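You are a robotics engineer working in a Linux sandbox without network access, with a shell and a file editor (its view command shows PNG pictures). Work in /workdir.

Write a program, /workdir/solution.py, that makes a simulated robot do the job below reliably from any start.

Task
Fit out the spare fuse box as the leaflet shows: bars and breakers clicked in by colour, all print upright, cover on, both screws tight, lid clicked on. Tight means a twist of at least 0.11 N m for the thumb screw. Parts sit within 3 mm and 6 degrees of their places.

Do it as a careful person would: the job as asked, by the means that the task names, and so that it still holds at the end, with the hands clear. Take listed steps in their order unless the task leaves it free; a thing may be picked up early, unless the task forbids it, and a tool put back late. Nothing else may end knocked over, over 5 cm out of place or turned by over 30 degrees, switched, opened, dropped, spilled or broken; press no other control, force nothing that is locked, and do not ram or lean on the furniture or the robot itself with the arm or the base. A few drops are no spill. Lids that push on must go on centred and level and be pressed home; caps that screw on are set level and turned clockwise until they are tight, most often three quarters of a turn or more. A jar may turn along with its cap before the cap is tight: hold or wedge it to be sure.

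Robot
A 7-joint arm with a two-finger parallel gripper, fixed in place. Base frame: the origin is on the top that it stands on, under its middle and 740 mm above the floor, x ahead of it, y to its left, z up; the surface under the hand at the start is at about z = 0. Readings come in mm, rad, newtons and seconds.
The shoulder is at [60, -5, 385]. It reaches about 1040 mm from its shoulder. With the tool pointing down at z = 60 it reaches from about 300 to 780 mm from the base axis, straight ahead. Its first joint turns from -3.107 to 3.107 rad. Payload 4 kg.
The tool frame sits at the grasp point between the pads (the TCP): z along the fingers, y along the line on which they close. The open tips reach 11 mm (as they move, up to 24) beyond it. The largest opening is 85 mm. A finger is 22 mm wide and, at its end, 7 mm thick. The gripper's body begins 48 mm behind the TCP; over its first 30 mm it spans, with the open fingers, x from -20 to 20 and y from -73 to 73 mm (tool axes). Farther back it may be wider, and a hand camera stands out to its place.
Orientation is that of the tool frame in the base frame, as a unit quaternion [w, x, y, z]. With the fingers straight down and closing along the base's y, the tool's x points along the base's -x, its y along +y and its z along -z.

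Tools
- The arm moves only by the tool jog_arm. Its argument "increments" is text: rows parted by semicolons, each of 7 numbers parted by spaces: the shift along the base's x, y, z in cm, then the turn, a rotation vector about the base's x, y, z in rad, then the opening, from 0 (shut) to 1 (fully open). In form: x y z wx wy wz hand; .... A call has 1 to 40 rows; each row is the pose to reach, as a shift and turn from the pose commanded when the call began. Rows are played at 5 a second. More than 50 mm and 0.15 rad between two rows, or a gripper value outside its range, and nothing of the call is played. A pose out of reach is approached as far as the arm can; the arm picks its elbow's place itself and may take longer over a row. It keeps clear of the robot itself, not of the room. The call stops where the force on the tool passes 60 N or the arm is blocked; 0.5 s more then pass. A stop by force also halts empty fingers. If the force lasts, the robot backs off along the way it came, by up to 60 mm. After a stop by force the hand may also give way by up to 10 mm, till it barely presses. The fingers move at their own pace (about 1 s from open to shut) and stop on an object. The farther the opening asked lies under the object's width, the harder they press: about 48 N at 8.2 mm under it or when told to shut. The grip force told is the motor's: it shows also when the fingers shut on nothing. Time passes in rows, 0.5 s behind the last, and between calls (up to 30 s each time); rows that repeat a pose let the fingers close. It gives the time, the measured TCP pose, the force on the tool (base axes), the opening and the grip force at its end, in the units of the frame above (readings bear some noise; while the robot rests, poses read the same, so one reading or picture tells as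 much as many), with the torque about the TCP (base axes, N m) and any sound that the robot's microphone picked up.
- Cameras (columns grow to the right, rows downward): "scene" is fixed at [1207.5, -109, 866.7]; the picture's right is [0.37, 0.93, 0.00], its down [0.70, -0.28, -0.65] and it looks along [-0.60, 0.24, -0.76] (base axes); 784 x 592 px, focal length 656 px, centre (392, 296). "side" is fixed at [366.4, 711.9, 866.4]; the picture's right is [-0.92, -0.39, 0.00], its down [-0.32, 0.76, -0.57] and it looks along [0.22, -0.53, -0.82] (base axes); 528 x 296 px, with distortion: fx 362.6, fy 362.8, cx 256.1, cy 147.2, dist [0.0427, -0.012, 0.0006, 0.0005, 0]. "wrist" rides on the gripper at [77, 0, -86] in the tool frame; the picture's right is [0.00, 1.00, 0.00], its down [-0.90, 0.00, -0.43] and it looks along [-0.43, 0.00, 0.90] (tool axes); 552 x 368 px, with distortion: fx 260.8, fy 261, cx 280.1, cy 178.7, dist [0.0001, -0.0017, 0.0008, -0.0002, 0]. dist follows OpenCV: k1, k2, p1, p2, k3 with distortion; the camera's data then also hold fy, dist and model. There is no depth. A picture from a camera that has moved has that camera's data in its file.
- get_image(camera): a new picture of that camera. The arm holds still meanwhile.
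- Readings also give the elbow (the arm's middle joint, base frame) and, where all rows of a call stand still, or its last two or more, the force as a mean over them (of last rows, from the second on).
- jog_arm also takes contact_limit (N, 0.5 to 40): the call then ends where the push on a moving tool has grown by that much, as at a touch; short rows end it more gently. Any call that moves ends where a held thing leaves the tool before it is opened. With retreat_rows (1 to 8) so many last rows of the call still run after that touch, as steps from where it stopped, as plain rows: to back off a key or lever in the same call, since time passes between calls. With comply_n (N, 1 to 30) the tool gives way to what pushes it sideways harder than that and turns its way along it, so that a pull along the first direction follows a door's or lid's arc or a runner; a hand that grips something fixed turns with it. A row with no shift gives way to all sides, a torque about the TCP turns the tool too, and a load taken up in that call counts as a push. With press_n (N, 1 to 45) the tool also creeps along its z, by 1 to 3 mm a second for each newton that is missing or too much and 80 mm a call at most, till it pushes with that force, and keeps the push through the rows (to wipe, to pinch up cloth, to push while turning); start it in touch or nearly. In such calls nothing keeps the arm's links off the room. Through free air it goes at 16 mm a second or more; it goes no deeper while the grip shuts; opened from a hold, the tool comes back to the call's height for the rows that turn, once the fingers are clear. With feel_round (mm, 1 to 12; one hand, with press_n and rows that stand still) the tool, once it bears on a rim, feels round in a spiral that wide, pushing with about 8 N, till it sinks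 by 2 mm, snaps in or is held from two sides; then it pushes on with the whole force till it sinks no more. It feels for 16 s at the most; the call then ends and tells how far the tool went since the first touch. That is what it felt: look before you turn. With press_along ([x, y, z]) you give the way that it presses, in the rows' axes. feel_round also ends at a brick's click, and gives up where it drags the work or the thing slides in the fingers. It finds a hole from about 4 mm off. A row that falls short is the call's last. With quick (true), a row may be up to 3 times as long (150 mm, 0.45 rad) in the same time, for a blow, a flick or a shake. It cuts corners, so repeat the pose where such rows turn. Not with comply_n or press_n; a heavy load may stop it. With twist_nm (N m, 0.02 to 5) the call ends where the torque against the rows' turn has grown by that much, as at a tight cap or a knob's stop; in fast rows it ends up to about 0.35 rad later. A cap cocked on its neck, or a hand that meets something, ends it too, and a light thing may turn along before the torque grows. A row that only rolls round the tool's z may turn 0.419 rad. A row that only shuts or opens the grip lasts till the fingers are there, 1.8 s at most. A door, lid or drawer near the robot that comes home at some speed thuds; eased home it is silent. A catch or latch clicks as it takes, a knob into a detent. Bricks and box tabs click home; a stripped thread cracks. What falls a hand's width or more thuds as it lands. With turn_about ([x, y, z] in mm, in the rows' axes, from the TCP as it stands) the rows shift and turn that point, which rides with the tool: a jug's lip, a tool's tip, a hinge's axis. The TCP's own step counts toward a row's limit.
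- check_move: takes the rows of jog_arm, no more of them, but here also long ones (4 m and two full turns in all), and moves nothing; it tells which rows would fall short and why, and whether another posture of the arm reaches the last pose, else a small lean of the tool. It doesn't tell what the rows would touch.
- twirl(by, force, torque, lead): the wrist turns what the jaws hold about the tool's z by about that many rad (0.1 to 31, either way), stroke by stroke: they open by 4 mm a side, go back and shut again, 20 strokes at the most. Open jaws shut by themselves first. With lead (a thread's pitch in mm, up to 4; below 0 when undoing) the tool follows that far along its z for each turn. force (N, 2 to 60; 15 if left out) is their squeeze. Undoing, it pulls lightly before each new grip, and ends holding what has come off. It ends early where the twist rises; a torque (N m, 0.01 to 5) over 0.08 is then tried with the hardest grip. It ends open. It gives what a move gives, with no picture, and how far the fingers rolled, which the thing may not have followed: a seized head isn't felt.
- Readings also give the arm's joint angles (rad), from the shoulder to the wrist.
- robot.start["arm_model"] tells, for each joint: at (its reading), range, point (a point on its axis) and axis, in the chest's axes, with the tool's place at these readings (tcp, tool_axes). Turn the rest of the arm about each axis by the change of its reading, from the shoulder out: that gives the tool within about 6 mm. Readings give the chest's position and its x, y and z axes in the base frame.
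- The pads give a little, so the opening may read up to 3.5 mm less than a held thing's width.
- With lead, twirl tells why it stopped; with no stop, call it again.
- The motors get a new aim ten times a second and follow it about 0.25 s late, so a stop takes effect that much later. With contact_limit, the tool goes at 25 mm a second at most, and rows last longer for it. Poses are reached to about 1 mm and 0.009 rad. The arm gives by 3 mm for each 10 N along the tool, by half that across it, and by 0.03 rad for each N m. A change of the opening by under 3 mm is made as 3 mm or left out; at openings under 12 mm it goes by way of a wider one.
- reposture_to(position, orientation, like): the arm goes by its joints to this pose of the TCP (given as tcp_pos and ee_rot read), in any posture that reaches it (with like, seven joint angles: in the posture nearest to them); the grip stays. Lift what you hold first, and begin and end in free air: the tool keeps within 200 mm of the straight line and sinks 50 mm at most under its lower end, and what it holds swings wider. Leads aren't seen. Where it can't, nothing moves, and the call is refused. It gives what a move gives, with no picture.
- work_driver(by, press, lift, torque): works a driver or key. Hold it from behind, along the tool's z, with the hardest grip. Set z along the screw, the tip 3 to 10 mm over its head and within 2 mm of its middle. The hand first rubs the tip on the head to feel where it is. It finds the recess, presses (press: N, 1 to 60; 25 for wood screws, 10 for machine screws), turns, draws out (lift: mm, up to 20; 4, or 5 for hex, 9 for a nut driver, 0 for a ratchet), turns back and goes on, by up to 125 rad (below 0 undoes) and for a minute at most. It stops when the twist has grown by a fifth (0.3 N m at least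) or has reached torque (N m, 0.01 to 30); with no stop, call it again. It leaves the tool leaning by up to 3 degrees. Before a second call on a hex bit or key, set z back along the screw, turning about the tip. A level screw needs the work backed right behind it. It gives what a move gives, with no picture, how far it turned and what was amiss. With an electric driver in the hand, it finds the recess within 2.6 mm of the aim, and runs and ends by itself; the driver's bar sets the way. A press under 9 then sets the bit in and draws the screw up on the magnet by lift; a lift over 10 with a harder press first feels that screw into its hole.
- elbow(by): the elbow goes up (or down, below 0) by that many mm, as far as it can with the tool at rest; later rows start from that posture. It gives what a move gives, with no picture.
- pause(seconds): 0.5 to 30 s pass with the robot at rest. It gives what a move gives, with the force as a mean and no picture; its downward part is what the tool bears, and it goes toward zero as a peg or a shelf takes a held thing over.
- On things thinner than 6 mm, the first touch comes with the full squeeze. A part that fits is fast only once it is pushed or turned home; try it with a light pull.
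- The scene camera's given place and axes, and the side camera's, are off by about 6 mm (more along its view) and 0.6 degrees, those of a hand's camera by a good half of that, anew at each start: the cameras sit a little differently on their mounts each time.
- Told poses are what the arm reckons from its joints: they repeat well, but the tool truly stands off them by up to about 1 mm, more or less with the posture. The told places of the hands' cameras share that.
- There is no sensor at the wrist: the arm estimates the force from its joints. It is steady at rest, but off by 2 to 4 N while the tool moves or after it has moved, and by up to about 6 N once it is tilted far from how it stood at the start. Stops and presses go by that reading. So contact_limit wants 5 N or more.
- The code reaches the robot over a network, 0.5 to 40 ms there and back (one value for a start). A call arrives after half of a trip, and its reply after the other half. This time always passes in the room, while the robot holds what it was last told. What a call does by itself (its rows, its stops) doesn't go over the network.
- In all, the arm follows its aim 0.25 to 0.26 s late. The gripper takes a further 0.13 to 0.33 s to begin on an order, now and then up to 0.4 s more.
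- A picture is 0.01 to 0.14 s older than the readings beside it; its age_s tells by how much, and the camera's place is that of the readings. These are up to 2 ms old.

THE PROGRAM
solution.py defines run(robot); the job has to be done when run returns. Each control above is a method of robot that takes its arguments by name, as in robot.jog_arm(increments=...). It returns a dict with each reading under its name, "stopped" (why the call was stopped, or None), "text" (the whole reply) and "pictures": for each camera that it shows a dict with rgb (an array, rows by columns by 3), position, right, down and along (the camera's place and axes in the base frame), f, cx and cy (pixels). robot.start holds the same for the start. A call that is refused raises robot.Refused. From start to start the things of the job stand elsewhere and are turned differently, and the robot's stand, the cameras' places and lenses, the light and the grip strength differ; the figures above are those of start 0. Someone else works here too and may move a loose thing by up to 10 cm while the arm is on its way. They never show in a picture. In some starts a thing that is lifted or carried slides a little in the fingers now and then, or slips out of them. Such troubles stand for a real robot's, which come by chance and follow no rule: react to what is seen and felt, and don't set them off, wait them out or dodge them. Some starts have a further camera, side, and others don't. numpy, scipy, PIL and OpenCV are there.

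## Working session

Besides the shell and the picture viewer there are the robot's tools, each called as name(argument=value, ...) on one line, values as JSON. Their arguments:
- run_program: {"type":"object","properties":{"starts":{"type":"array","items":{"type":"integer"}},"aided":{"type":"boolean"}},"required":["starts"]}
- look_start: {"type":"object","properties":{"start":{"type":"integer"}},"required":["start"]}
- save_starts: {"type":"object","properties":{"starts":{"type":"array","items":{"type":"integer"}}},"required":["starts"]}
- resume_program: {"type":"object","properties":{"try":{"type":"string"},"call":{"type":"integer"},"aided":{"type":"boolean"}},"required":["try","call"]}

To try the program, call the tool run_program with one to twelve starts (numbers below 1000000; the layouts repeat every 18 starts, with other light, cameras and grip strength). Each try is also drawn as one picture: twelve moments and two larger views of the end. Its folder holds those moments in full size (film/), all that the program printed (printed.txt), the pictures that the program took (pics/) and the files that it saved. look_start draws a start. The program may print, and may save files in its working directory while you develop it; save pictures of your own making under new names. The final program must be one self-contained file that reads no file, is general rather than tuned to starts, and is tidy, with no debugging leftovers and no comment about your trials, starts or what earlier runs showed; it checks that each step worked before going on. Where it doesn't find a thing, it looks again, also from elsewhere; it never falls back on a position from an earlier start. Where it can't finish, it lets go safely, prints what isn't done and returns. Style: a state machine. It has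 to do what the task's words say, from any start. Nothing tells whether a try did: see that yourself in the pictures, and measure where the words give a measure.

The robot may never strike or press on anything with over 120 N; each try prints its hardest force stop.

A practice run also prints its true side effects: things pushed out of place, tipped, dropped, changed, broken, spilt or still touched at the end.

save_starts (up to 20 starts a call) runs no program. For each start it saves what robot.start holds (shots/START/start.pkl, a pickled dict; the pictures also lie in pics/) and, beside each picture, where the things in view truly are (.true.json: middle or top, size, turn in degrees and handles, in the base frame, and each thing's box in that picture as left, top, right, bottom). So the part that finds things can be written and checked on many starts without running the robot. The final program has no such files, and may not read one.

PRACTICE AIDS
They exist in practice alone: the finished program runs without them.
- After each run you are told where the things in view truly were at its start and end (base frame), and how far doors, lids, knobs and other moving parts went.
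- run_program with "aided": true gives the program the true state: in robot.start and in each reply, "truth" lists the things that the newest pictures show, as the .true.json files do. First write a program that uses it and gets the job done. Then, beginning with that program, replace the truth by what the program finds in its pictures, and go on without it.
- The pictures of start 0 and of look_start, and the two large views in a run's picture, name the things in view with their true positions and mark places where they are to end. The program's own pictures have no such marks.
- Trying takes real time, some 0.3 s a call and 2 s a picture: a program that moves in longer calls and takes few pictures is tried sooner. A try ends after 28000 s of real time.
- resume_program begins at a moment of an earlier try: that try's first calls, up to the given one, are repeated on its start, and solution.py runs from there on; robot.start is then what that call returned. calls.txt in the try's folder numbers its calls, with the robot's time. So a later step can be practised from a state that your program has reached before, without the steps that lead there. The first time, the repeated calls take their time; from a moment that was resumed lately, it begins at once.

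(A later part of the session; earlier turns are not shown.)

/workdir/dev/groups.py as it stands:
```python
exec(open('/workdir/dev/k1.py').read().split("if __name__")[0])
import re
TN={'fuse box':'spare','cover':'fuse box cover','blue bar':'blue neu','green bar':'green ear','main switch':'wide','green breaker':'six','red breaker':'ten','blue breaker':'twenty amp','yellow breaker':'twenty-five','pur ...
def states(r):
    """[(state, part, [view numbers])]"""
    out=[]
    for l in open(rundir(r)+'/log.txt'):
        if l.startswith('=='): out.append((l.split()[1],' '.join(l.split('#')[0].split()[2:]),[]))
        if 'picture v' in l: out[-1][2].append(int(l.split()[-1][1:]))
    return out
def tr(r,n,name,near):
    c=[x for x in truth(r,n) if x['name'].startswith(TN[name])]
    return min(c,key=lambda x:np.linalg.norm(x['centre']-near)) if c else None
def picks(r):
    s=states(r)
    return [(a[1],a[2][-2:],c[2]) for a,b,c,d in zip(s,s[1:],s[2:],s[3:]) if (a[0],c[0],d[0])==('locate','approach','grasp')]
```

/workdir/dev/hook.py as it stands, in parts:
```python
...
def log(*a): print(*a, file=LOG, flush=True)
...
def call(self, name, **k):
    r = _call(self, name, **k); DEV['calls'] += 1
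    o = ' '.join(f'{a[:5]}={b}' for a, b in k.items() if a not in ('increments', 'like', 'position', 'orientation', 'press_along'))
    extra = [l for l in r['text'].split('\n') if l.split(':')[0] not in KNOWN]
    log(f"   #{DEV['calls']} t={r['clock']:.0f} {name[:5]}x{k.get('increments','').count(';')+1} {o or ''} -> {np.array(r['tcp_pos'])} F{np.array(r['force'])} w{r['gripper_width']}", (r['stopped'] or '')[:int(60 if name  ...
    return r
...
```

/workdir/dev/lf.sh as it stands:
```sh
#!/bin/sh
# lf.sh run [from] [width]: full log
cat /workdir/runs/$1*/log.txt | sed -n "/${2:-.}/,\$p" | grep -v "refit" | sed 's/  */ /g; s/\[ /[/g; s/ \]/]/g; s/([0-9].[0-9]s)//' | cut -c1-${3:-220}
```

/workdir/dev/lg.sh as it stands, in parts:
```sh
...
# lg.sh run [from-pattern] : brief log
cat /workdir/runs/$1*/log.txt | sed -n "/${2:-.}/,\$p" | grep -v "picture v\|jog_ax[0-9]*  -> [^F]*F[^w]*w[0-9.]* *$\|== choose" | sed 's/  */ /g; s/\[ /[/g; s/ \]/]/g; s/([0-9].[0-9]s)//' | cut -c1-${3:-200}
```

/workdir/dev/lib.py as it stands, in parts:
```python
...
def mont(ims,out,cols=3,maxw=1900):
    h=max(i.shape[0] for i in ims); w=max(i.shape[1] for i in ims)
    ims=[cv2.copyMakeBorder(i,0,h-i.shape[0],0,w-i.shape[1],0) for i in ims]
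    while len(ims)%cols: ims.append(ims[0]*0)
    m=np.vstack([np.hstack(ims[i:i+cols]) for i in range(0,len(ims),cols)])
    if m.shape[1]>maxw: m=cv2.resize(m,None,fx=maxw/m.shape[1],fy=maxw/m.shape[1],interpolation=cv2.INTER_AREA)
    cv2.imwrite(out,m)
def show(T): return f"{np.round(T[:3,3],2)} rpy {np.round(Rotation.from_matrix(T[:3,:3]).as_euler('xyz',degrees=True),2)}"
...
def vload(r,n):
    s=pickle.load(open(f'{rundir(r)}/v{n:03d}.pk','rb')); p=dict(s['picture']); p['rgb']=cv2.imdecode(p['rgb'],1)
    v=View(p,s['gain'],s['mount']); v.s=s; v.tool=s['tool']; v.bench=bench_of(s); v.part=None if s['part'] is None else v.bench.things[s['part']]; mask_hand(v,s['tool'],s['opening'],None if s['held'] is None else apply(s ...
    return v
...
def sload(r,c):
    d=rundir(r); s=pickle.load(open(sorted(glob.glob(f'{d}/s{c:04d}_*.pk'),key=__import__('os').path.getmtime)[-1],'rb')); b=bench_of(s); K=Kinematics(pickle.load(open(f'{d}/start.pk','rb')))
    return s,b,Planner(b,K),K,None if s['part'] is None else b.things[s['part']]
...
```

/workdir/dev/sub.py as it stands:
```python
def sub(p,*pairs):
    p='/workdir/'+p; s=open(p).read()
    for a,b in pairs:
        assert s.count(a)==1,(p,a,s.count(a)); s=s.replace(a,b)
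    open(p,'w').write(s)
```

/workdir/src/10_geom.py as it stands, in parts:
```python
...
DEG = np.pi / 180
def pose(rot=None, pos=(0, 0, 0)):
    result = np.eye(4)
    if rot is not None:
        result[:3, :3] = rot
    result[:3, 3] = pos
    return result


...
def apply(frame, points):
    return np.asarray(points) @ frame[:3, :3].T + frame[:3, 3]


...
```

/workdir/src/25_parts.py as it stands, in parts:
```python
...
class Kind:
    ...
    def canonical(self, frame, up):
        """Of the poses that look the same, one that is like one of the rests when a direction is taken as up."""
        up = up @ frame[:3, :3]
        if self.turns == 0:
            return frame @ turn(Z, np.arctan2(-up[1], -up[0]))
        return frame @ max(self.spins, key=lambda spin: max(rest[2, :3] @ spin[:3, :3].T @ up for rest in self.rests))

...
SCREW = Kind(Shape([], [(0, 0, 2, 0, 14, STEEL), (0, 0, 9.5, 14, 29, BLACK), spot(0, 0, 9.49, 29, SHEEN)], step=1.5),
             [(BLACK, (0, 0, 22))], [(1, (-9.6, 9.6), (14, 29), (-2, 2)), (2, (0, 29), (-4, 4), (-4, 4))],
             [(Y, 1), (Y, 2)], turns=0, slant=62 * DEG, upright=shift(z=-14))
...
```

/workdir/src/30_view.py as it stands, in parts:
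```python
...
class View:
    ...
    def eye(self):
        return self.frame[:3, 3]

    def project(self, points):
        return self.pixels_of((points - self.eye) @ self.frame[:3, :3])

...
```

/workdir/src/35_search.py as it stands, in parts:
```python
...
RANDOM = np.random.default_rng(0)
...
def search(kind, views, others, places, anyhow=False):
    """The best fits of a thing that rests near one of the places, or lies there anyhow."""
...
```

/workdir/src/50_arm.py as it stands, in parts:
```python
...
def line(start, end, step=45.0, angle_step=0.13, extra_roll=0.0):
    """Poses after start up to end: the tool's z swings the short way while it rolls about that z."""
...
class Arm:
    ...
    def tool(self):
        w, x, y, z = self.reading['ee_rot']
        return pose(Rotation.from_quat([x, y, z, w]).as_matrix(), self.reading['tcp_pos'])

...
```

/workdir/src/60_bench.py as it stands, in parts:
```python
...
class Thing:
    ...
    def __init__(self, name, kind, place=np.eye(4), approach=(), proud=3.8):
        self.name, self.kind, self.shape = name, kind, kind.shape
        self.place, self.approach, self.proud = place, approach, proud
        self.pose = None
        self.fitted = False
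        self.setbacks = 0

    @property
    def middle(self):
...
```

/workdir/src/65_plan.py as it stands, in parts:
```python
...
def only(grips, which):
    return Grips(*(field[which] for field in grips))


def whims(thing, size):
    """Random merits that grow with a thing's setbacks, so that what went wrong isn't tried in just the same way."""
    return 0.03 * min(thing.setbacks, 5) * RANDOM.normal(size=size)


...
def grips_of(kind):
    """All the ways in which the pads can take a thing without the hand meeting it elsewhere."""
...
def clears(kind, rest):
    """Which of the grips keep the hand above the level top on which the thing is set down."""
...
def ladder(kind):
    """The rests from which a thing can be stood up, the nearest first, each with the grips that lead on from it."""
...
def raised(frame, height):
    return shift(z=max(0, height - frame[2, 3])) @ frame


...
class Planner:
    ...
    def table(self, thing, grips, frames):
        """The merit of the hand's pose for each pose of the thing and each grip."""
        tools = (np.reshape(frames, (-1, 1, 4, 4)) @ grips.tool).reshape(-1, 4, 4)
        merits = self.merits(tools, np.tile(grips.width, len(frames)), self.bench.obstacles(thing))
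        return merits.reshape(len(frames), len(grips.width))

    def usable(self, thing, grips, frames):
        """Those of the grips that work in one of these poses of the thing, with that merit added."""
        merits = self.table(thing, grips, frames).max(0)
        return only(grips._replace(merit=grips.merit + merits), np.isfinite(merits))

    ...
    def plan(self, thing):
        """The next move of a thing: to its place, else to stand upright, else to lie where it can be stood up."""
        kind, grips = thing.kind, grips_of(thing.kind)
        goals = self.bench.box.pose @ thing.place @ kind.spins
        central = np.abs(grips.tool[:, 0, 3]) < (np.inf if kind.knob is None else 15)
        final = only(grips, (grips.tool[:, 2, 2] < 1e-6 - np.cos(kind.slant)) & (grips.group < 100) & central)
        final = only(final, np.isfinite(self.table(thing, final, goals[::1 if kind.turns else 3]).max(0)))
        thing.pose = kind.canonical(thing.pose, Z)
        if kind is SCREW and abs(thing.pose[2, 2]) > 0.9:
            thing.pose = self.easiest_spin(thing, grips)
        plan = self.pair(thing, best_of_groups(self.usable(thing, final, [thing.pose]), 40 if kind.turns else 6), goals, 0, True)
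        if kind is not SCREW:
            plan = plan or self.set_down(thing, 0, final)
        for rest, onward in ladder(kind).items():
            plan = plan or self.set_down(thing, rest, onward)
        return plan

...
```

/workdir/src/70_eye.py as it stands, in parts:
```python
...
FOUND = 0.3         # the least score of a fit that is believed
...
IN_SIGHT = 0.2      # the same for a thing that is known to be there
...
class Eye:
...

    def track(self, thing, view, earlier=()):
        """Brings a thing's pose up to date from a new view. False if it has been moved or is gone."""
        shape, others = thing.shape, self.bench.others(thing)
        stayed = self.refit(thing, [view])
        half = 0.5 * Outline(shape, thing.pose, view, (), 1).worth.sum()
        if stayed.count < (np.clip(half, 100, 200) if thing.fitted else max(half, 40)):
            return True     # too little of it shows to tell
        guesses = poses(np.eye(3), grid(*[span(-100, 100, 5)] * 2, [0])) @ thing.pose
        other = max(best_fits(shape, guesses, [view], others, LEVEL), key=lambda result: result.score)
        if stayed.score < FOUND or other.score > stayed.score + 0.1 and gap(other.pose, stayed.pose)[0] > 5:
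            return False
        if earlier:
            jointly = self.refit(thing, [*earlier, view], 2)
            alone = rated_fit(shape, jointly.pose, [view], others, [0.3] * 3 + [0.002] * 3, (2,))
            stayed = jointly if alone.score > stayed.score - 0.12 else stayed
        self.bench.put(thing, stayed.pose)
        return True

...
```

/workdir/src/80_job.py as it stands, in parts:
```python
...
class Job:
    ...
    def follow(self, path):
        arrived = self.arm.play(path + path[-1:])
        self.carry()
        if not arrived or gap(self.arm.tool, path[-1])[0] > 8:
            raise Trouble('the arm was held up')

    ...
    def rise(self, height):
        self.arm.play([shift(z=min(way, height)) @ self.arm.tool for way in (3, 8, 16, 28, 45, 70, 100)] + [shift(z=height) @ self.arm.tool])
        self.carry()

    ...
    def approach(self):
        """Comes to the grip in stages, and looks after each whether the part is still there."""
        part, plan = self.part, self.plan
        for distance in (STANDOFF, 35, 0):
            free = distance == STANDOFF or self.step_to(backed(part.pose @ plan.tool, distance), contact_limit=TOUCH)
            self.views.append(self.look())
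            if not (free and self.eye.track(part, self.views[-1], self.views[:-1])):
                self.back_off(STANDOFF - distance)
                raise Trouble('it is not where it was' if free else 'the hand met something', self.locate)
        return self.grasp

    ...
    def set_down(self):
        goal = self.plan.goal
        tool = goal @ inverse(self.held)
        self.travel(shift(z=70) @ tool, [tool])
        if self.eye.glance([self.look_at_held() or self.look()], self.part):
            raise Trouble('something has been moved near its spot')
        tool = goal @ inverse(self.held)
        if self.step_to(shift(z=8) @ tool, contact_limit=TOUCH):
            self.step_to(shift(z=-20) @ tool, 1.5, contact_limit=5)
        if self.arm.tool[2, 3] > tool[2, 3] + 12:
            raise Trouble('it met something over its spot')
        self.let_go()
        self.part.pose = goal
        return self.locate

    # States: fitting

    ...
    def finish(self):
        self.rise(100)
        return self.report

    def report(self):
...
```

```bash
cd /workdir
export OMP_NUM_THREADS=1 OPENBLAS_NUM_THREADS=1
for r in 51 53 58 59 52; do echo "--- $r"; grep -n "^== \|TROUBLE" runs/031_start$r/log.txt | grep -v "choose\|note" | awk '{ if ($0 ~ /TROUBLE/) printf "[!! %s] ", substr($0, index($0,"TROUBLE")+8); else if ($2=="locate"||$2=="set_down"||$2=="shove"||$2=="reseat"||$2=="poke") printf "%s:%s ", substr($2,1,3), substr($3,1,2) substr($4,1,2) } END {print ""}'; done
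dev/lf.sh 031_start51 "== locate main" 210 | grep -B14 -A12 TROUBLE | grep -v picture | head -40
```

```text
--- 51
loc:blba set:blba loc:blba loc:grba set:grba loc:grba loc:masw [!! main switch the hand met something ] loc:masw set:masw loc:masw set:masw loc:masw loc:grbr loc:rebr loc:blbr loc:yebr loc:pubr loc:co#3 loc:lesc set:lesc loc:lesc loc:risc set:risc loc:risc loc:li#5 
--- 53
loc:blba set:blba loc:blba set:blba loc:blba loc:grba set:grba loc:grba set:grba loc:grba loc:masw loc:grbr loc:rebr [!! red breaker it has left the fingers ] loc:rebr loc:blbr loc:yebr loc:pubr [!! purple breaker it has left the fingers ] loc:pubr loc:co#3 loc:lesc set:lesc loc:lesc set:lesc loc:lesc set:lesc loc:lesc set:lesc loc:lesc set:lesc loc:lesc set:lesc loc:lesc set:lesc loc:lesc set:lesc loc:lesc set:lesc loc:lesc set:lesc loc:lesc set:lesc loc:lesc set:lesc loc:lesc set:lesc loc:lesc set:lesc loc:lesc set:lesc [!! left screw it has left the fingers ] loc:risc set:risc loc:risc [!! right screw it has left the fingers ] loc:lesc loc:risc loc:li#8 
--- 58
loc:blba set:blba loc:blba set:blba loc:blba loc:grba set:grba loc:grba [!! green bar it has left the fingers ] loc:grba loc:masw set:masw [!! main switch it has left the fingers ] loc:masw loc:grbr loc:rebr loc:blbr loc:yebr loc:pubr loc:co#3 loc:lesc loc:risc set:risc loc:risc loc:li#5 res:li#5 
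--- 59
loc:blba set:blba loc:blba loc:grba [!! green bar it is not where it was ] loc:grba [!! green bar it is not where it was ] loc:grba set:grba loc:grba loc:masw loc:grbr loc:rebr loc:blbr loc:yebr loc:pubr loc:co#3 loc:lesc loc:risc loc:li#4 
--- 52
loc:blba loc:grba set:grba loc:grba loc:masw set:masw loc:masw loc:grbr loc:rebr [!! red breaker it has left the fingers ] loc:rebr loc:blbr loc:yebr loc:pubr loc:co#3 loc:lesc set:lesc loc:lesc loc:risc [!! right screw it is not where it was ] loc:risc set:risc loc:risc loc:li#4 
 find main switch True [526.9 351. 27.9] rpy [149.8 -90. -79.8] moved [0.5 -0.08 0.04] 0.1deg 
 glance False 
== reach main switch #126 t=238 real=466
 plan final=False w=61.0 tool [6.8 6. 36.5] rpy [90. 0. -90.] lean 0>0 goal [457.2 337.8 27.8] rpy [160.7 -90. -25.7] 
 #127 t=250 jog_ax22 -> [508.5 318.3 124.6] F[-0.3 0.2 -0.1] w70.7 
== approach main switch #127 t=250 real=478
 track main switch True moved [-0.11 -0.19 -0.15] 0.1deg TRUE [5.4 1.9 96.6] err [0.7 -0.8 0.2] tilt 90/90 
 #129 t=254 jog_ax5 conta=7.0 -> [508.4 318.4 69.4] F[-0.5 0.3 0.2] w70.7 
 track main switch True moved [-0. 0.1 0.11] 0.1deg TRUE [5.5 1.8 41.4] err [0.7 -0.9 0.1] tilt 90/90 
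 #131 t=255 jog_ax4 conta=7.0 -> [509.2 318.5 58.4] F[0.3 -0.6 0.] w70.7 stopped in row 2: the force on the tool changed by as much a 
 #133 t=257 jog_ax6 -> [508.7 319. 148.7] F[0.8 -0.6 -0.8] w70.7 
!! TROUBLE main switch the hand met something 
== locate main switch #133 t=257 real=486
 #134 t=258 jog_ax2 -> [514.3 317.7 139.2] F[0.5 -1.4 0.7] w70.7 
 #136 t=261 jog_ax10 -> [533.4 337.1 135.7] F[0.5 -1.6 0.] w70.7 
 find main switch True [526.4 350.5 27.8] rpy [59.8 -90. 10.2] moved [-0.31 -0.42 -0.06] 0.0deg 
 glance False 
== reach main switch #137 t=261 real=496
 plan final=False w=61.0 tool [6.8 6. 36.5] rpy [90. 0. -90.] lean 0>0 goal [457.2 337.8 27.8] rpy [160.7 -90. -25.7] 
 #138 t=268 jog_ax10 -> [508.4 318. 125.4] F[0.5 -0.1 -0.5] w70.7 
== approach main switch #138 t=268 real=502
```

```bash
cd /workdir; export OMP_NUM_THREADS=1 OPENBLAS_NUM_THREADS=1; cat > dev/g14.py <<'E'
exec(open('/workdir/dev/groups.py').read())
ims=[]
for r in ('031_start55','031_start57','031_start54'):
    for want in ('blue bar','green bar','lid'):
        ks=[ks for st,name,ks in states(r) if name==want and st=='approach']
        for kk in (ks[0],ks[-1]) if want!='lid' else (ks[-1],):
            v=vload(r,kk[-2] if want!='lid' else kk[0]); p=v.project(apply(v.part.pose,v.part.shape.corners)); lo=np.maximum(p.min(0)-12,0); hi=p.max(0)+12
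            im=raw(v,3,(lo[0],lo[1],hi[0],hi[1])); s=min(360/im.shape[1],280/im.shape[0]); ims.append(cv2.resize(im,None,fx=s,fy=s,interpolation=cv2.INTER_AREA))
mont(ims,'/workdir/v/o.png',5)
E
python3 dev/g14.py
```

```text
(no output)
```

View /workdir/v/o.png

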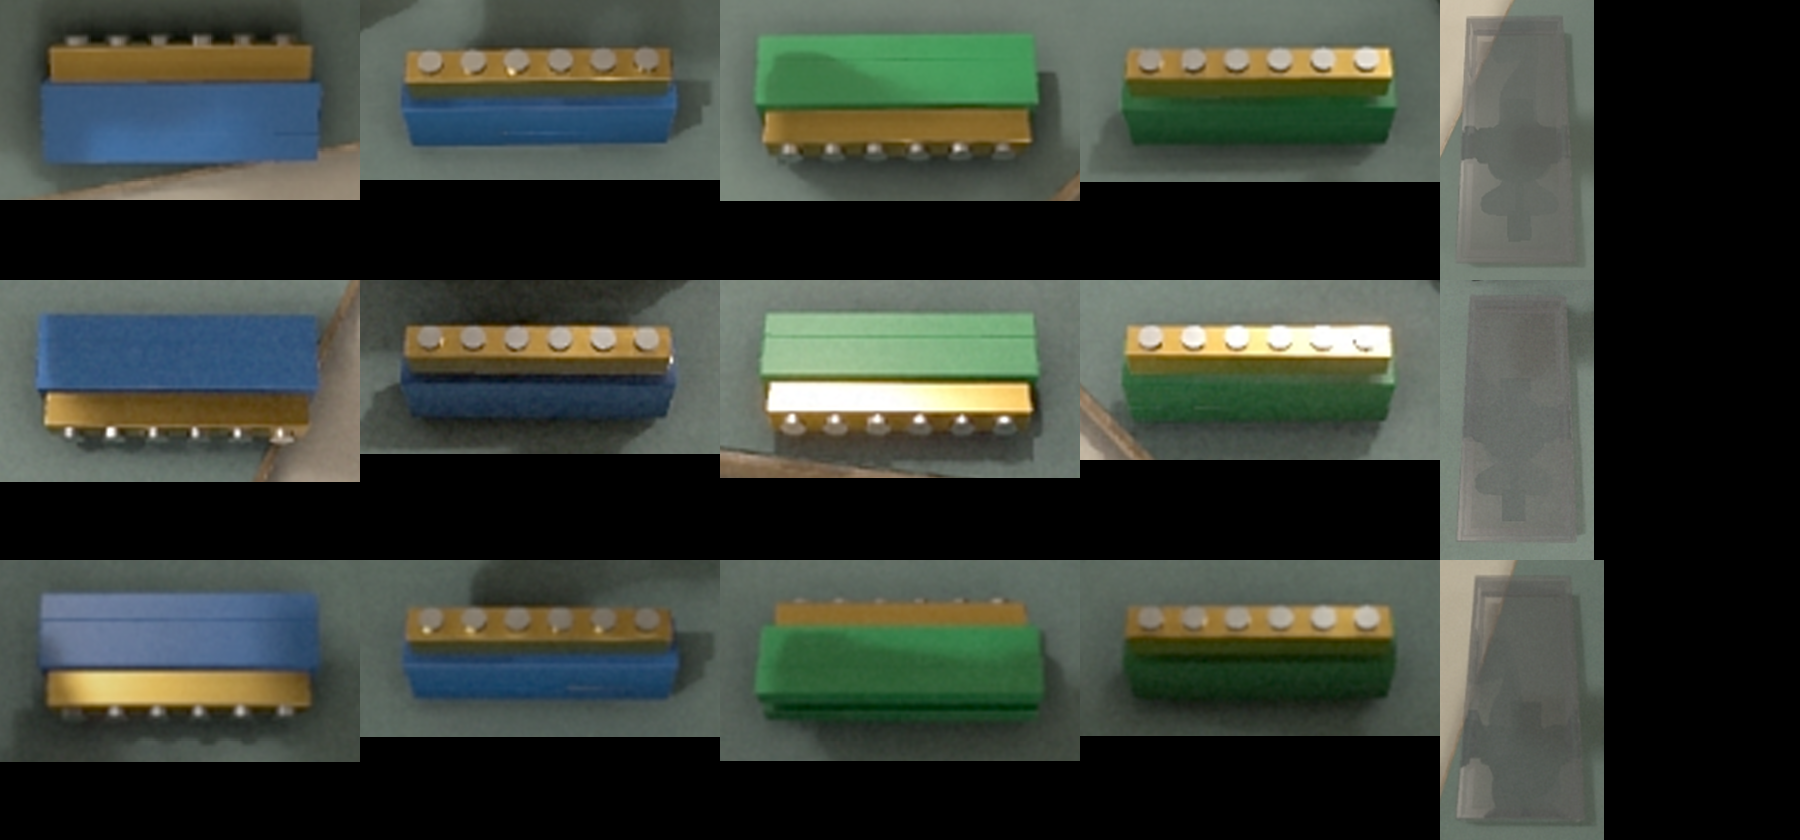

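```bash
cd /workdir; dev/lf.sh 031_start53 "== locate left screw" 200 | grep "find left\|plan \|TROUBLE\|in_hand" | cut -c1-190 | head -24; echo; dev/lf.sh 031_start58 "== seat lid" 230 | head -30
```

```text
 find left screw True [328.9 15.7 14.9] rpy [-107.3 59.3 124.1] moved [-0.47 0.52 -1.03] 157.0deg 
 plan final=False w=29.0 tool [-21.6 -0.4 14.5] rpy [90. 0. 75.] lean 45>15 goal [428.9 132.5 19.5] rpy [83.3 90. -6.7] 
 in_hand TRUE [8.5 0.3 21.4] err [-2. -0.6 -0.6] tilt 97/98 0.54 n122 intool moved [0.22 -0.31 0.48] 0.6deg inbox [246.7 107.4 64.3] rpy [178.3 81.7 -88.5] 
 in_hand TRUE [8.7 0.1 20.7] err [-2. -1.1 0.2] tilt 89/90 0.50 n123 intool moved [0.46 -1.02 0.58] 0.6deg inbox [260.2 -46.6 79.3] rpy [-28. 89.8 107.3] 
 find left screw True [430. 132.1 19.5] rpy [179.5 90. 88.9] moved [1.09 -0.38 0.03] 0.6deg 
 plan final=False w=19.2 tool [-20.6 0. 16.] rpy [0. 75. 0.] lean 15>15 goal [428.9 132.5 19.5] rpy [83.3 90. -6.7] 
 in_hand TRUE [6.6 -0. 20.1] err [0.8 -0.7 -0.9] tilt 90/90 0.45 n136 intool moved [-0.09 -0.73 0.03] 0.2deg inbox [259.7 -45.5 69.7] rpy [165. 89.8 -61.1] 
 in_hand TRUE [6.7 0. 19.5] err [0.7 -0.8 -0.5] tilt 90/90 0.45 n136 intool moved [-0.2 -0.71 -0.08] 0.1deg inbox [259. -45.8 80.4] rpy [134.8 89.8 -90.3] 
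 find left screw True [429.2 132.7 19.9] rpy [179.7 90. 89.4] moved [0.34 0.29 0.42] 0.3deg 
 plan final=False w=19.2 tool [-20.6 0. 16.] rpy [0. 75. 0.] lean 15>15 goal [428.9 132.5 19.5] rpy [83.3 90. -6.7] 
 in_hand TRUE [5. -0.4 20.2] err [1.5 -0.7 -1.2] tilt 90/90 0.48 n136 intool moved [0.07 -1.06 0.14] 0.4deg inbox [259.7 -45.2 70.8] rpy [-133.1 89.6 1.7] 
 in_hand TRUE [5.4 0.2 19.6] err [1. -0.8 -0.8] tilt 90/90 0.41 n136 intool moved [-0.05 -0.55 -0.01] 0.1deg inbox [259.4 -46.1 79.5] rpy [126.6 89.8 -98.3] 
 find left screw True [429.4 131.8 20.1] rpy [-90. 12.2 -179.7] moved [0.58 -0.64 0.58] 77.8deg 
 plan final=False w=19.2 tool [-20.6 0. 16.] rpy [0. 75. 0.] lean 78>15 goal [428.9 132.5 19.5] rpy [83.3 90. -6.7] 
 in_hand TRUE [6.2 -0.1 19.6] err [0.4 -0.6 -0.4] tilt 90/90 0.46 n136 intool moved [-0.29 -0.68 -0.15] 0.2deg inbox [258.8 -45.7 70.3] rpy [106.8 89.7 -118.2] 
 in_hand TRUE [6.8 0.6 20.] err [0.1 -1.3 -0.6] tilt 90/90 0.44 n136 intool moved [0.07 -0.61 0.12] 0.2deg inbox [259.1 -45.1 79.5] rpy [107.3 89.7 -117.7] 
 find left screw True [428.7 132.8 19.9] rpy [180. 90. 90.4] moved [-0.18 0.35 0.38] 0.4deg 
 plan final=False w=19.2 tool [-20.6 0. 16.] rpy [0. 75. 0.] lean 15>15 goal [428.9 132.5 19.5] rpy [83.3 90. -6.7] 
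 in_hand TRUE [5.7 0.4 19.7] err [0.7 -1.3 -0.5] tilt 90/90 0.52 n135 intool moved [-0.23 -0.94 -0.1] 0.1deg inbox [261. -45.4 70.4] rpy [-154. 89.7 -18.6] 
 in_hand TRUE [6.1 -0.3 20.2] err [0.4 -0.7 -1.1] tilt 90/90 0.46 n136 intool moved [-0.24 -0.95 -0.13] 0.2deg inbox [259. -45.7 80.] rpy [131.2 89.8 -93.4] 
 find left screw True [429.5 132. 20.] rpy [90. 86.3 0.3] moved [0.6 -0.48 0.47] 3.7deg 
 plan final=False w=19.2 tool [-20.6 0. 16.] rpy [0. 75. 0.] lean 15>15 goal [428.9 132.5 19.5] rpy [83.3 90. -6.7] 
 in_hand TRUE [6.6 0.2 20.1] err [0.1 -1.1 -0.6] tilt 90/90 0.49 n136 intool moved [-0.16 -0.86 -0.06] 0.2deg inbox [259. -45.1 70.5] rpy [119.6 89.8 -104.8] 
 in_hand TRUE [6.2 -0.2 20.5] err [0.3 -0.8 -1.1] tilt 90/90 0.45 n136 intool moved [-0.2 -0.98 -0.13] 0.1deg inbox [259.7 -46.3 79.9] rpy [88.8 89.8 -136.] 

== seat lid #520 t=1304 real=1863
 #521 t=1305 jog_ax2 -> [546.7 -10.7 125.2] F[-0.5 0.6 -0.1] w60.0 
 #522 t=1307 jog_ax12 conta=7.0 -> [546.4 -10.8 112.9] F[-0.1 0.1 0.8] w60.0 stopped in row 10: the force on the tool changed by as much 
 #523 t=1324 jog_ax5 press=8 feel_=4 -> [545.8 -11. 107.8] F[8.2 10.6 5.3] w60.4 ['the tool went since the first touch: [-1.2, -0.4, -4.7]']
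 #524 picture v179
 in_hand TRUE [0. -0.6 17.8] err [-1. -0.3 0.8] tilt 0/1 0.64 n108 intool moved [-0.75 0.96 -0.4] 0.8deg inbox [0.3 -0.6 69.2] rpy [-0.9 -0.8 0.4] 
== press lid #524 t=1324 real=1903
 #525 t=1326 jog_ax3 -> [545.7 -11.1 107.9] F[6.9 9.9 4.2] w60.4 
 #526 t=1327 jog_ax3 -> [545.8 -11.1 107.8] F[5.8 10. 8.] w60.4 
 #527 t=1328 jog_ax3 -> [545.8 -11.2 107.7] F[5.5 10.8 13.2] w60.4 
 #528 t=1329 jog_ax3 -> [545.5 -10.8 106.5] F[6.6 10. 16.4] w60.4 ['heard: snap']
 #529 t=1330 jog_ax3 -> [545.4 -10.9 106.5] F[8. 9.1 3.3] w60.4 
 #530 t=1332 jog_ax1 -> [545.4 -10.8 106.4] F[-0.4 0.4 -0.4] w70.4 
 #531 t=1333 jog_ax6 -> [538.7 -15.3 192.8] F[-0.4 1.1 -0.4] w70.4 ['heard: pop']
== note lid #531 t=1333 real=1918 cpu=253 mem=471
== choose lid #531 t=1333 real=1918
== reseat lid #531 t=1333 real=1918
 #532 t=1337 jog_ax14 -> [545.8 -9.4 151.8] F[-0.2 0.8 0.3] w0.0 
 #533 t=1338 jog_ax3 conta=7.0 -> [545.3 -9.7 130.3] F[-0.1 0.4 1.1] w0.0 
 #534 t=1340 jog_ax7 conta=7.0 -> [546.4 -9.9 123.] F[-1.3 0.8 6.7] w0.0 
 #535 t=1341 jog_ax3 -> [546.4 -9.9 123.] F[-0.3 0.6 5.] w0.0 
 #536 t=1342 jog_ax3 -> [546.5 -9.9 122.8] F[-1.8 0.5 10.3] w0.0 
 #537 t=1344 jog_ax3 -> [546.5 -10.1 122.6] F[-1.9 1.1 15.7] w0.0 
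 #538 t=1345 jog_ax3 -> [546.4 -10.2 122.5] F[-1.6 1. 19.1] w0.0 
 #539 t=1346 jog_ax3 -> [545.9 -10.2 121.5] F[-2.4 0.9 23.] w0.0 ['heard: snap']
 #540 t=1347 jog_ax4 -> [546.1 -10.2 121.9] F[0.4 1.6 4.6] w0.0 
 #541 t=1349 jog_ax8 -> [545.2 -10.5 200.1] F[0. 0.7 -0.4] w0.0 
== choose lid #541 t=1349 real=1939
== finish lid #541 t=1349 real=1939 cpu=254 mem=471
 #542 t=1351 jog_ax8 -> [545.2 -10.1 299.6] F[0.2 -0.3 -0.2] w0.0 
```

```bash
cd /workdir; for r in 031_start59 029_start50; do cat runs/$r/log.txt | sed -n '/== locate green bar/,/== grasp green bar/p' | grep "==\|refit\|track\|find\|TROUBLE\|picture" | sed 's/  */ /g; s/\[ /[/g; s/ \]/]/g; s/([0-9].[0-9]s)//' | cut -c1-170 | head -44; echo; done
```

```text
== locate green bar #72 t=158 real=359
 #75 picture v026
 #77 picture v027
 refit green bar x2 0.55 n426 moved [0.16 -0.33 -0.17] 0.1deg 
 refit green bar x2 0.55 n426 moved [0.17 -0.31 -0.18] 0.1deg 
 find green bar True [675.8 158.7 16.1] rpy [90. -0. -19.3] moved [0.17 -0.31 -0.18] 0.1deg 
== reach green bar #77 t=163 real=366
== approach green bar #78 t=168 real=371
 #79 picture v028
 refit green bar x1 0.41 n210 moved [0.61 0.36 -0.03] 0.0deg 
 refit green bar x3 0.54 n635 moved [0.14 -0. 0.13] 0.0deg 
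 track green bar True moved [0.14 -0. 0.13] 0.0deg TRUE [16.1 0.9 109.4] err [0. -1.1 -0.3] tilt 90/90 
 #81 picture v029
 refit green bar x1 0.43 n210 moved [0.13 0.91 -0.2] 0.3deg 
 refit green bar x4 0.54 n844 moved [-0.05 -0.02 0.13] 0.1deg 
 track green bar True moved [-0.05 -0.02 0.13] 0.1deg TRUE [7.3 1.3 55.9] err [-0. -1.1 -0.4] tilt 90/90 
 #83 picture v030
 refit green bar x1 0.30 n200 moved [0.03 0.98 -0.21] 0.1deg 
 track green bar False moved [0. 0. 0.] 0.0deg TRUE [1.2 1. 20.2] err [-0. -1.1 -0.4] tilt 90/90 
!! TROUBLE green bar it is not where it was 
== locate green bar #84 t=176 real=381
 #86 picture v031
 #88 picture v032
 refit green bar x2 0.55 n443 moved [-0.21 0.34 -0.26] 0.1deg 
 refit green bar x2 0.55 n443 moved [-0.21 0.36 -0.28] 0.1deg 
 find green bar True [675.7 159. 16.1] rpy [90. -0. -19.3] moved [-0.21 0.36 -0.28] 0.1deg 
== reach green bar #88 t=180 real=388
== approach green bar #89 t=184 real=390
 #90 picture v033
 refit green bar x1 0.43 n210 moved [0.53 0.12 -0.05] 0.0deg 
 refit green bar x3 0.55 n652 moved [0.19 -0.04 0.1] 0.1deg 
 track green bar True moved [0.19 -0.04 0.1] 0.1deg TRUE [17. 1.4 110.] err [-0.2 -1. -0.1] tilt 90/90 
 #92 picture v034
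 refit green bar x1 0.44 n210 moved [0.06 0.35 -0.22] 0.2deg 
 refit green bar x4 0.56 n862 moved [-0.02 0.05 -0.04] 0.0deg 
 track green bar True moved [-0.02 0.05 -0.04] 0.0deg TRUE [7.3 0.7 54.4] err [-0.2 -1. -0.1] tilt 90/90 
 #94 picture v035
 refit green bar x1 0.30 n198 moved [-0.07 0.56 -0.1] 0.2deg 
 track green bar False moved [0. 0. 0.] 0.0deg TRUE [1.3 1.1 21.] err [-0.2 -1. -0.1] tilt 90/90 
!! TROUBLE green bar it is not where it was 
== locate green bar #95 t=192 real=400
 #97 picture v036
 #99 picture v037
 refit green bar x2 0.67 n436 moved [-0.28 -0.57 0.17] 0.2deg 

== locate green bar #49 t=105 real=338
 #51 picture v021
 #53 picture v022
 refit green bar x2 0.74 n370 moved [0.2 -0.49 -0.09] 0.1deg 
 refit green bar x2 0.74 n370 moved [0.2 -0.49 -0.09] 0.1deg 
 find green bar True [590.3 175.9 16.2] rpy [-90. 0. -158.] moved [0.2 -0.49 -0.09] 0.1deg 
== reach green bar #53 t=140 real=369
== approach green bar #54 t=147 real=377
 #55 picture v023
 refit green bar x1 0.60 n197 moved [-0.38 1.15 -0.07] 0.0deg 
 refit green bar x3 0.69 n566 moved [0.09 0.29 0.58] 0.1deg 
 track green bar True moved [0.09 0.29 0.58] 0.1deg TRUE [-38.7 -1. 104.5] err [0.5 0.8 -0.6] tilt 90/90 
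 #57 picture v024
 refit green bar x1 -0.01 n197 moved [2.11 -3.6 -0.67] 0.2deg 
 track green bar False moved [0. 0. 0.] 0.0deg TRUE [-38.6 -0.5 30.9] err [22. 0.2 20.9] tilt 90/90 
!! TROUBLE green bar it is not where it was 
== locate green bar #58 t=152 real=385
 #61 picture v025
 #63 picture v026
 refit green bar x2 -0.08 n332 moved [0.03 -0.79 -0.62] 2.6deg 
 refit green bar x2 0.68 n312 moved [10.98 -29.35 -0.16] 180.0deg 
 find green bar True [601.4 146.9 16.6] rpy [-90. 0. -153.6] moved [10.98 -29.35 -0.16] 180.0deg 
== reach green bar #63 t=158 real=395
== approach green bar #65 t=167 real=403
 #66 picture v027
 refit green bar x1 0.47 n210 moved [-0.82 1.41 -0.63] 0.4deg 
 refit green bar x3 0.65 n520 moved [-0.19 0.38 0.32] 0.3deg 
 track green bar True moved [-0.19 0.38 0.32] 0.3deg TRUE [23.5 -0.4 108.8] err [-0. -0.2 -1.1] tilt 90/90 
 #68 picture v028
 refit green bar x1 0.41 n206 moved [-1.28 1.31 -0.93] 0.5deg 
 refit green bar x4 0.61 n724 moved [-0.12 0.05 0.01] 0.2deg 
 track green bar True moved [-0.12 0.05 0.01] 0.2deg TRUE [10.5 1. 55.1] err [-0.1 -0.1 -1.] tilt 90/90 
 #70 picture v029
 refit green bar x1 0.28 n183 moved [-1.48 1.98 -0.73] 0.0deg 
 track green bar False moved [0. 0. 0.] 0.0deg TRUE [1.5 -0.4 22.1] err [-0.1 -0.1 -1.] tilt 90/90 
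!! TROUBLE green bar it is not where it was 
== locate green bar #71 t=175 real=415
 #73 picture v030
 #76 picture v031
 refit green bar x2 0.58 n426 moved [-0.56 0.62 -0.76] 0.1deg 
 refit green bar x2 0.58 n426 moved [-0.55 0.61 -0.76] 0.1deg 
 find green bar True [600.5 147.9 16.2] rpy [90. 0. 25.7] moved [-0.55 0.61 -0.76] 0.1deg 
== reach green bar #76 t=181 real=426
== approach green bar #77 t=184 real=429
```

```bash
cd /workdir; export OMP_NUM_THREADS=1 OPENBLAS_NUM_THREADS=1; cat > dev/g15.py <<'E'
import glob,re,numpy as np
for f in sorted(glob.glob('/workdir/runs/02[7-9]*/log.txt')+glob.glob('/workdir/runs/03*/log.txt')):
    L=open(f).read().split('\n')
    for i,l in enumerate(L):
        if l.strip().startswith('track') and 'err' in l:
            err=np.array(re.search(r'err \[(.*?)\]',l).group(1).split(),float)
            j=i-1
            while 'refit' in L[j-1]: j-=1
            m=re.search(r'x1 (-?[\d.]+) n(\d+)',L[j])
            if not m: continue
            s=float(m.group(1))
            if 'False' in l or np.linalg.norm(err)>3.5 and 'cover' not in l and 'box' not in l: print(f.split('/')[-2][:11],' '.join(l.split()[1:4]),s,m.group(2),err)
E
python3 dev/g15.py; grep "== reach left screw" runs/031_start53/log.txt | head -4
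```

```text
027_start12 right screw False -0.1 92 [259.6 545.6 140.5]
027_start12 right screw False 0.29 106 [506.7  12.5 -12.4]
027_start12 right screw False 0.19 150 [392.7  -7.   66.4]
027_start12 right screw True 0.32 122 [ 331.9 -110.9  -69.3]
027_start12 right screw False 0.26 138 [ 330.9 -113.7  -69.7]
027_start13 green bar False -0.12 142 [-67.9 -62.8  -0.1]
027_start15 main switch False 0.04 140 [ 2.6 36.6 -0.3]
027_start7 right screw False 0.02 106 [-10.5 224.   20.8]
027_start7 right screw False 0.22 119 [ 59.8  46.6 -44.5]
027_start8 right screw False -0.07 137 [  47.8 -307.     7.6]
027_start8 right screw False 0.1 144 [-268.4  -75.6  279.7]
027_start8 right screw False -0.1 158 [277.  138.5 399.4]
027_start8 right screw False -0.07 140 [-217.3 -109.4  251.8]
027_start8 right screw True 0.43 120 [  77.8 -221.3   -1.3]
027_start8 right screw False 0.24 104 [ 7.130e+01 -2.235e+02  1.000e-01]
027_start8 right screw False 0.21 141 [  63.1 -124.1   45.8]
028_start35 blue bar False -0.11 142 [-41.  -36.6  -0.2]
029_start40 fuse box False 0.25 456 [-9.8  1.7 -0.6]
029_start42 main switch True 0.43 140 [  67.2 1083.6  154.4]
029_start42 main switch True 0.38 138 [ 104.1 1079.9  156.6]
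029_start42 main switch True 0.35 118 [ 119.6 1080.8  134. ]
029_start42 main switch False 0.06 90 [-452.7  353.  -877.7]
029_start42 main switch False 0.27 78 [ 185.   910.3 -506.2]
029_start42 main switch False 0.35 136 [ -161.2 -1081.2  -435.5]
029_start42 main switch False 0.16 156 [-222.6 -783.8 -695.7]
029_start42 main switch False 0.13 165 [-949.4 -137.8 -369.2]
029_start42 main switch False 0.27 93 [  225.7 -1001.5  -240.1]
029_start45 lid False moved 0.28 26 [0.8 0.1 0.9]
029_start45 lid False moved 0.27 26 [1.1 0.5 1. ]
029_start45 lid False moved 0.16 24 [ 0.5 -0.2  0.4]
029_start45 lid False moved 0.25 39 [ 0.5 -0.2  0. ]
029_start45 lid False moved 0.27 43 [ 0.2 -0.4  0.5]
029_start50 green bar False -0.01 197 [22.   0.2 20.9]
029_start50 green bar False 0.28 183 [-0.1 -0.1 -1. ]
031_start52 right screw False -0.07 153 [-35.9  82.3   5.5]
031_start59 green bar False 0.3 200 [-0.  -1.1 -0.4]
031_start59 green bar False 0.3 198 [-0.2 -1.  -0.1]
== reach left screw #421 t=717 real=1148
== reach left screw #442 t=756 real=1194
== reach left screw #464 t=798 real=1251
== reach left screw #485 t=834 real=1298
```

```bash
cd /workdir; export OMP_NUM_THREADS=1 OPENBLAS_NUM_THREADS=1; cat > dev/p5.py <<'E'
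exec(open('/workdir/dev/lib.py').read())
s,b,P,K,t=sload('031_start53',442)
kind=t.kind; grips=grips_of(kind); goals=b.box.pose@t.place@kind.spins
final=only(grips,(grips.tool[:,2,2]<1e-6-np.cos(kind.slant))&(grips.group<100)); print(len(final.width),np.unique(final.group))
f2=only(final,np.isfinite(P.table(t,final,goals[::3]).max(0))); print(len(f2.width),np.unique(f2.group))
t.pose=kind.canonical(t.pose,Z); print(show(t.pose))
u=P.usable(t,f2,[t.pose]); print('usable final',len(u.width))
for rest,on in ladder(kind).items():
    print(rest,len(on.width),np.unique(on.group),np.unique(np.round(np.arccos(-on.tool[:,2,2])/DEG)))
    u=P.usable(t,on,[t.pose]); print(' usable here',len(u.width),np.unique(u.group),u.tool[:,:3,3].round(1)[:5])
    print(' at goal',np.isfinite(P.table(t,on,goals[::3]).max(0)).sum(),np.isfinite(P.table(t,on,goals).max(0)).sum())
    print(P.table(t,on,[t.pose]).round(2), P.table(t,on,[s['plan'][2]]).round(2))
print(show(s['plan'][2]),show(b.box.pose))
E
python3 dev/p5.py
```

```text
6208 [32 33 34 35 36 37 38 39 40 41 42 43 44 45 46 47 48 49 50 51 52 53 54 55 56 57 58 59 60 61 62 63 64 65]
2924 [32 33 34 35 36 37 38 39 40 41 42 43 44 45 46 47 48 49 50 51 52 53 54 55 56 57 58 59 60 61 62 63 64 65]
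[429.96 132.07  19.53] rpy [180.    89.98  89.41]
usable final 0
1 132 [32 34 36 37 39 41] [30. 38. 45. 52. 60.]
 usable here 21 [32] [[-23.3   0.   32.7]
 [-22.8   0.   33.5]
 [-22.    0.   33. ]
 [-22.3   0.   34.4]
 [-21.5   0.   33.9]]
 at goal 84 103
[[0.53 0.53 0.53 0.53 0.52 0.5  0.47 0.53 0.51 0.48 0.46 0.43 0.51 0.49 0.47 0.44 0.47 0.46 0.43 0.42 0.42 -inf -inf -inf -inf -inf -inf -inf -inf -inf -inf -inf -inf
  -inf -inf -inf -inf -inf -inf -inf -inf -inf -inf -inf -inf -inf -inf -inf -inf -inf -inf -inf -inf -inf -inf -inf -inf -inf -inf -inf -inf -inf -inf -inf -inf -inf
  -inf -inf -inf -inf -inf -inf -inf -inf -inf -inf -inf -inf -inf -inf -inf -inf -inf -inf -inf -inf -inf -inf -inf -inf -inf -inf -inf -inf -inf -inf -inf -inf -inf
  -inf -inf -inf -inf -inf -inf -inf -inf -inf -inf -inf -inf -inf -inf -inf -inf -inf -inf -inf -inf -inf -inf -inf -inf -inf -inf -inf -inf -inf -inf -inf -inf -inf]] [[0.53 0.53 0.53 0.53 0.52 0.5  0.47 0.53 0.51 0.48 0.46 0.43 0.51 0.49 0.47 0.44 0.47 0.46 0.43 0.41 0.41 -inf -inf -inf -inf -inf -inf -inf -inf -inf -inf -inf -inf
  -inf -inf -inf -inf -inf -inf -inf -inf -inf -inf -inf -inf -inf -inf -inf -inf -inf -inf -inf -inf -inf -inf -inf -inf -inf -inf -inf -inf -inf -inf -inf -inf -inf
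  -inf -inf -inf -inf -inf -inf -inf -inf -inf -inf -inf -inf -inf -inf -inf -inf -inf -inf -inf -inf -inf -inf -inf -inf -inf -inf -inf -inf -inf -inf -inf -inf -inf
  -inf -inf -inf -inf -inf -inf -inf -inf -inf -inf -inf -inf -inf -inf -inf -inf -inf -inf -inf -inf -inf -inf -inf -inf -inf -inf -inf -inf -inf -inf -inf -inf -inf]]
2 37 [ 8 10 12 13 15 17] [120. 128. 135. 142. 150.]
 usable here 11 [13 15 17] [[-18.8   0.    2.7]
 [-18.1   0.    2. ]
 [-17.4   0.    2.7]
 [-17.4   0.    1.3]
 [-16.7   0.    2. ]]
 at goal 0 0
[[-inf -inf -inf -inf -inf -inf -inf -inf -inf -inf -inf -inf -inf -inf -inf -inf -inf -inf -inf -inf -inf -inf -inf -inf -inf -inf 0.41 0.38 0.36 0.36 0.34 0.45 0.41
  0.49 0.46 0.46 0.43]] [[-inf -inf -inf -inf -inf -inf -inf -inf -inf -inf -inf -inf -inf -inf -inf -inf -inf -inf -inf -inf -inf -inf -inf -inf -inf -inf 0.41 0.38 0.36 0.36 0.33 0.44 0.4
  0.49 0.46 0.46 0.43]]
[428.86 132.45  19.5 ] rpy [83.33 90.   -6.66] [579.95 -83.36  10.  ] rpy [  0.     0.   134.98]
```

```bash
cd /workdir; export OMP_NUM_THREADS=1 OPENBLAS_NUM_THREADS=1; python3 - <<'E'
import sys; sys.path.insert(0,'dev')
from sub import sub
sub('src/65_plan.py',("""        final = only(grips, (grips.tool[:, 2, 2] < 1e-6 - np.cos(kind.slant)) & (grips.group < 100) & central)
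        final = only(final, np.isfinite(self.table(thing, final, goals[::1 if kind.turns else 3]).max(0)))
""","""        fitting = (grips.tool[:, 2, 2] < 1e-6 - np.cos(kind.slant)) & (grips.group < 100) & central
        fitting[fitting] = np.isfinite(self.table(thing, only(grips, fitting), goals[::1 if kind.turns else 3]).max(0))
        final = only(grips, fitting)
"""),("""        if kind is not SCREW:
            plan = plan or self.set_down(thing, 0, final)
        for rest, onward in ladder(kind).items():
""","""        last = int(kind is SCREW)       # a screw can't stand on the board, and goes to its place from lying
        for rest, onward in [(last, only(grips, fitting & clears(kind, last))), *ladder(kind).items()]:
"""),("""    \"\"\"Random merits that grow with a thing's setbacks, so that what went wrong isn't tried in just the same way.\"\"\"
    return 0.03 * min(thing.setbacks, 5) * RANDOM.normal(size=size)""","""    \"\"\"Random merits that grow with a thing's setbacks, so that what led nowhere isn't tried in just the same way.\"\"\"
    return 0.03 * min(thing.setbacks + max(0, thing.regrasps - 3), 5) * RANDOM.normal(size=size)"""))
sub('src/60_bench.py',("        self.setbacks = 0\n","        self.setbacks = 0\n        self.regrasps = 0\n"))
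sub('src/80_job.py',("""        self.part.pose = goal
        return self.locate
""","""        self.part.pose = goal
        self.part.regrasps += 1
        return self.locate
"""),("self.eye.track(part, self.views[-1], self.views[:-1])):","self.eye.track(part, self.views[-1], self.views[:-1], FOUND if distance else IN_SIGHT)):"),
("""        self.rise(100)
        return self.report
""","""        \"\"\"Stands clear, and listens whether all stays in its catches.\"\"\"
        self.follow(line(self.arm.tool, raised(self.arm.tool, 280)))
        self.arm.call('pause', seconds=3)
        return self.choose if self.arm.popped else self.report
"""))
sub('src/70_eye.py',("def track(self, thing, view, earlier=()):","def track(self, thing, view, earlier=(), least=FOUND):"),("if stayed.score < FOUND or other","if stayed.score < least or other"))
E
cat dev/p3.py
```

```text
exec(open('/workdir/dev/lib.py').read())
import os
# random lying poses of one part among the others; how often the planner gets it to its place
def world(r,name):
    c=[int(f.split('/')[-1][1:5]) for f in sorted(glob.glob(rundir(r)+'/s*_choose.pk'))][0]
    s,b,P,K,_=sload(r,c); b.box.fitted=True
    for t in b.screws: 
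        if t.pose is not None and t.middle[2]>35: t.pose=None
    part=[t for t in b.parts if t.name==name][0]
    for t in b.parts[:b.parts.index(part)]: t.fitted=True
    b.put(b.box,b.box.pose); return b,P,part
def scatter(b,part,rng,xs,ys,rests):
    while True:
        rest=part.kind.rests[rng.choice(rests)]; m=apply(rest,part.shape.middle)
        T=b.board@shift(rng.uniform(*xs),rng.uniform(*ys),0)@turn(Z,rng.uniform(0,7))@shift(-m[0],-m[1])@rest
        c=apply(inverse(b.board)@T,part.shape.middle); on=abs(c[0])<420 and abs(c[1])<155
        T=shift(z=10*on)@T; part.pose=T
        if clearance(boxes_of(part.shape.hulls),T,b.obstacles(part),5)[0]>0.8 and len(b.places(part.middle,4)): return
def chain(b,P,part):
    s=''
    for i in range(7):
        pl=P.plan(part)
        if pl is None:
            k=P.shove(part)
            if k is None: return s+' NONE'
            s+=' shove'; part.pose=shift(*SHOVE*unit(k[1][:3,3]-k[0][:3,3]))@part.pose; continue
        s+=f' w{pl.width:.0f}'; part.pose=pl.goal
        if pl.final: return s
    return s+' LOOP'
T0=time.time()
if __name__=='__main__':
    name=sys.argv[1]; xs,ys,rests=eval(sys.argv[2]); N=int(sys.argv[3]); rng=np.random.default_rng(int(os.environ.get('SEED',0))); res={}
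    for i in range(N):
        r=['027_start11','027_start12','027_start13','027_start15','027_start16','027_start5','027_start7','027_start8','026_start6','026_start3'][i%10]
        b,P,part=world(r,name); scatter(b,part,rng,xs,ys,rests); T=part.pose; s=chain(b,P,part); res[s]=res.get(s,0)+1
        if 'NONE' in s or 'LOOP' in s: print(r,s,apply(inverse(b.board)@T,part.shape.middle).round(),apply(T,part.shape.middle).round(),flush=True); pickle.dump((r,name,T),open(f'/tmp/f_{name[:4]}{i}.pk','wb'))
        if time.time()-T0>float(os.environ.get('T',480)): break
    print(res)
```

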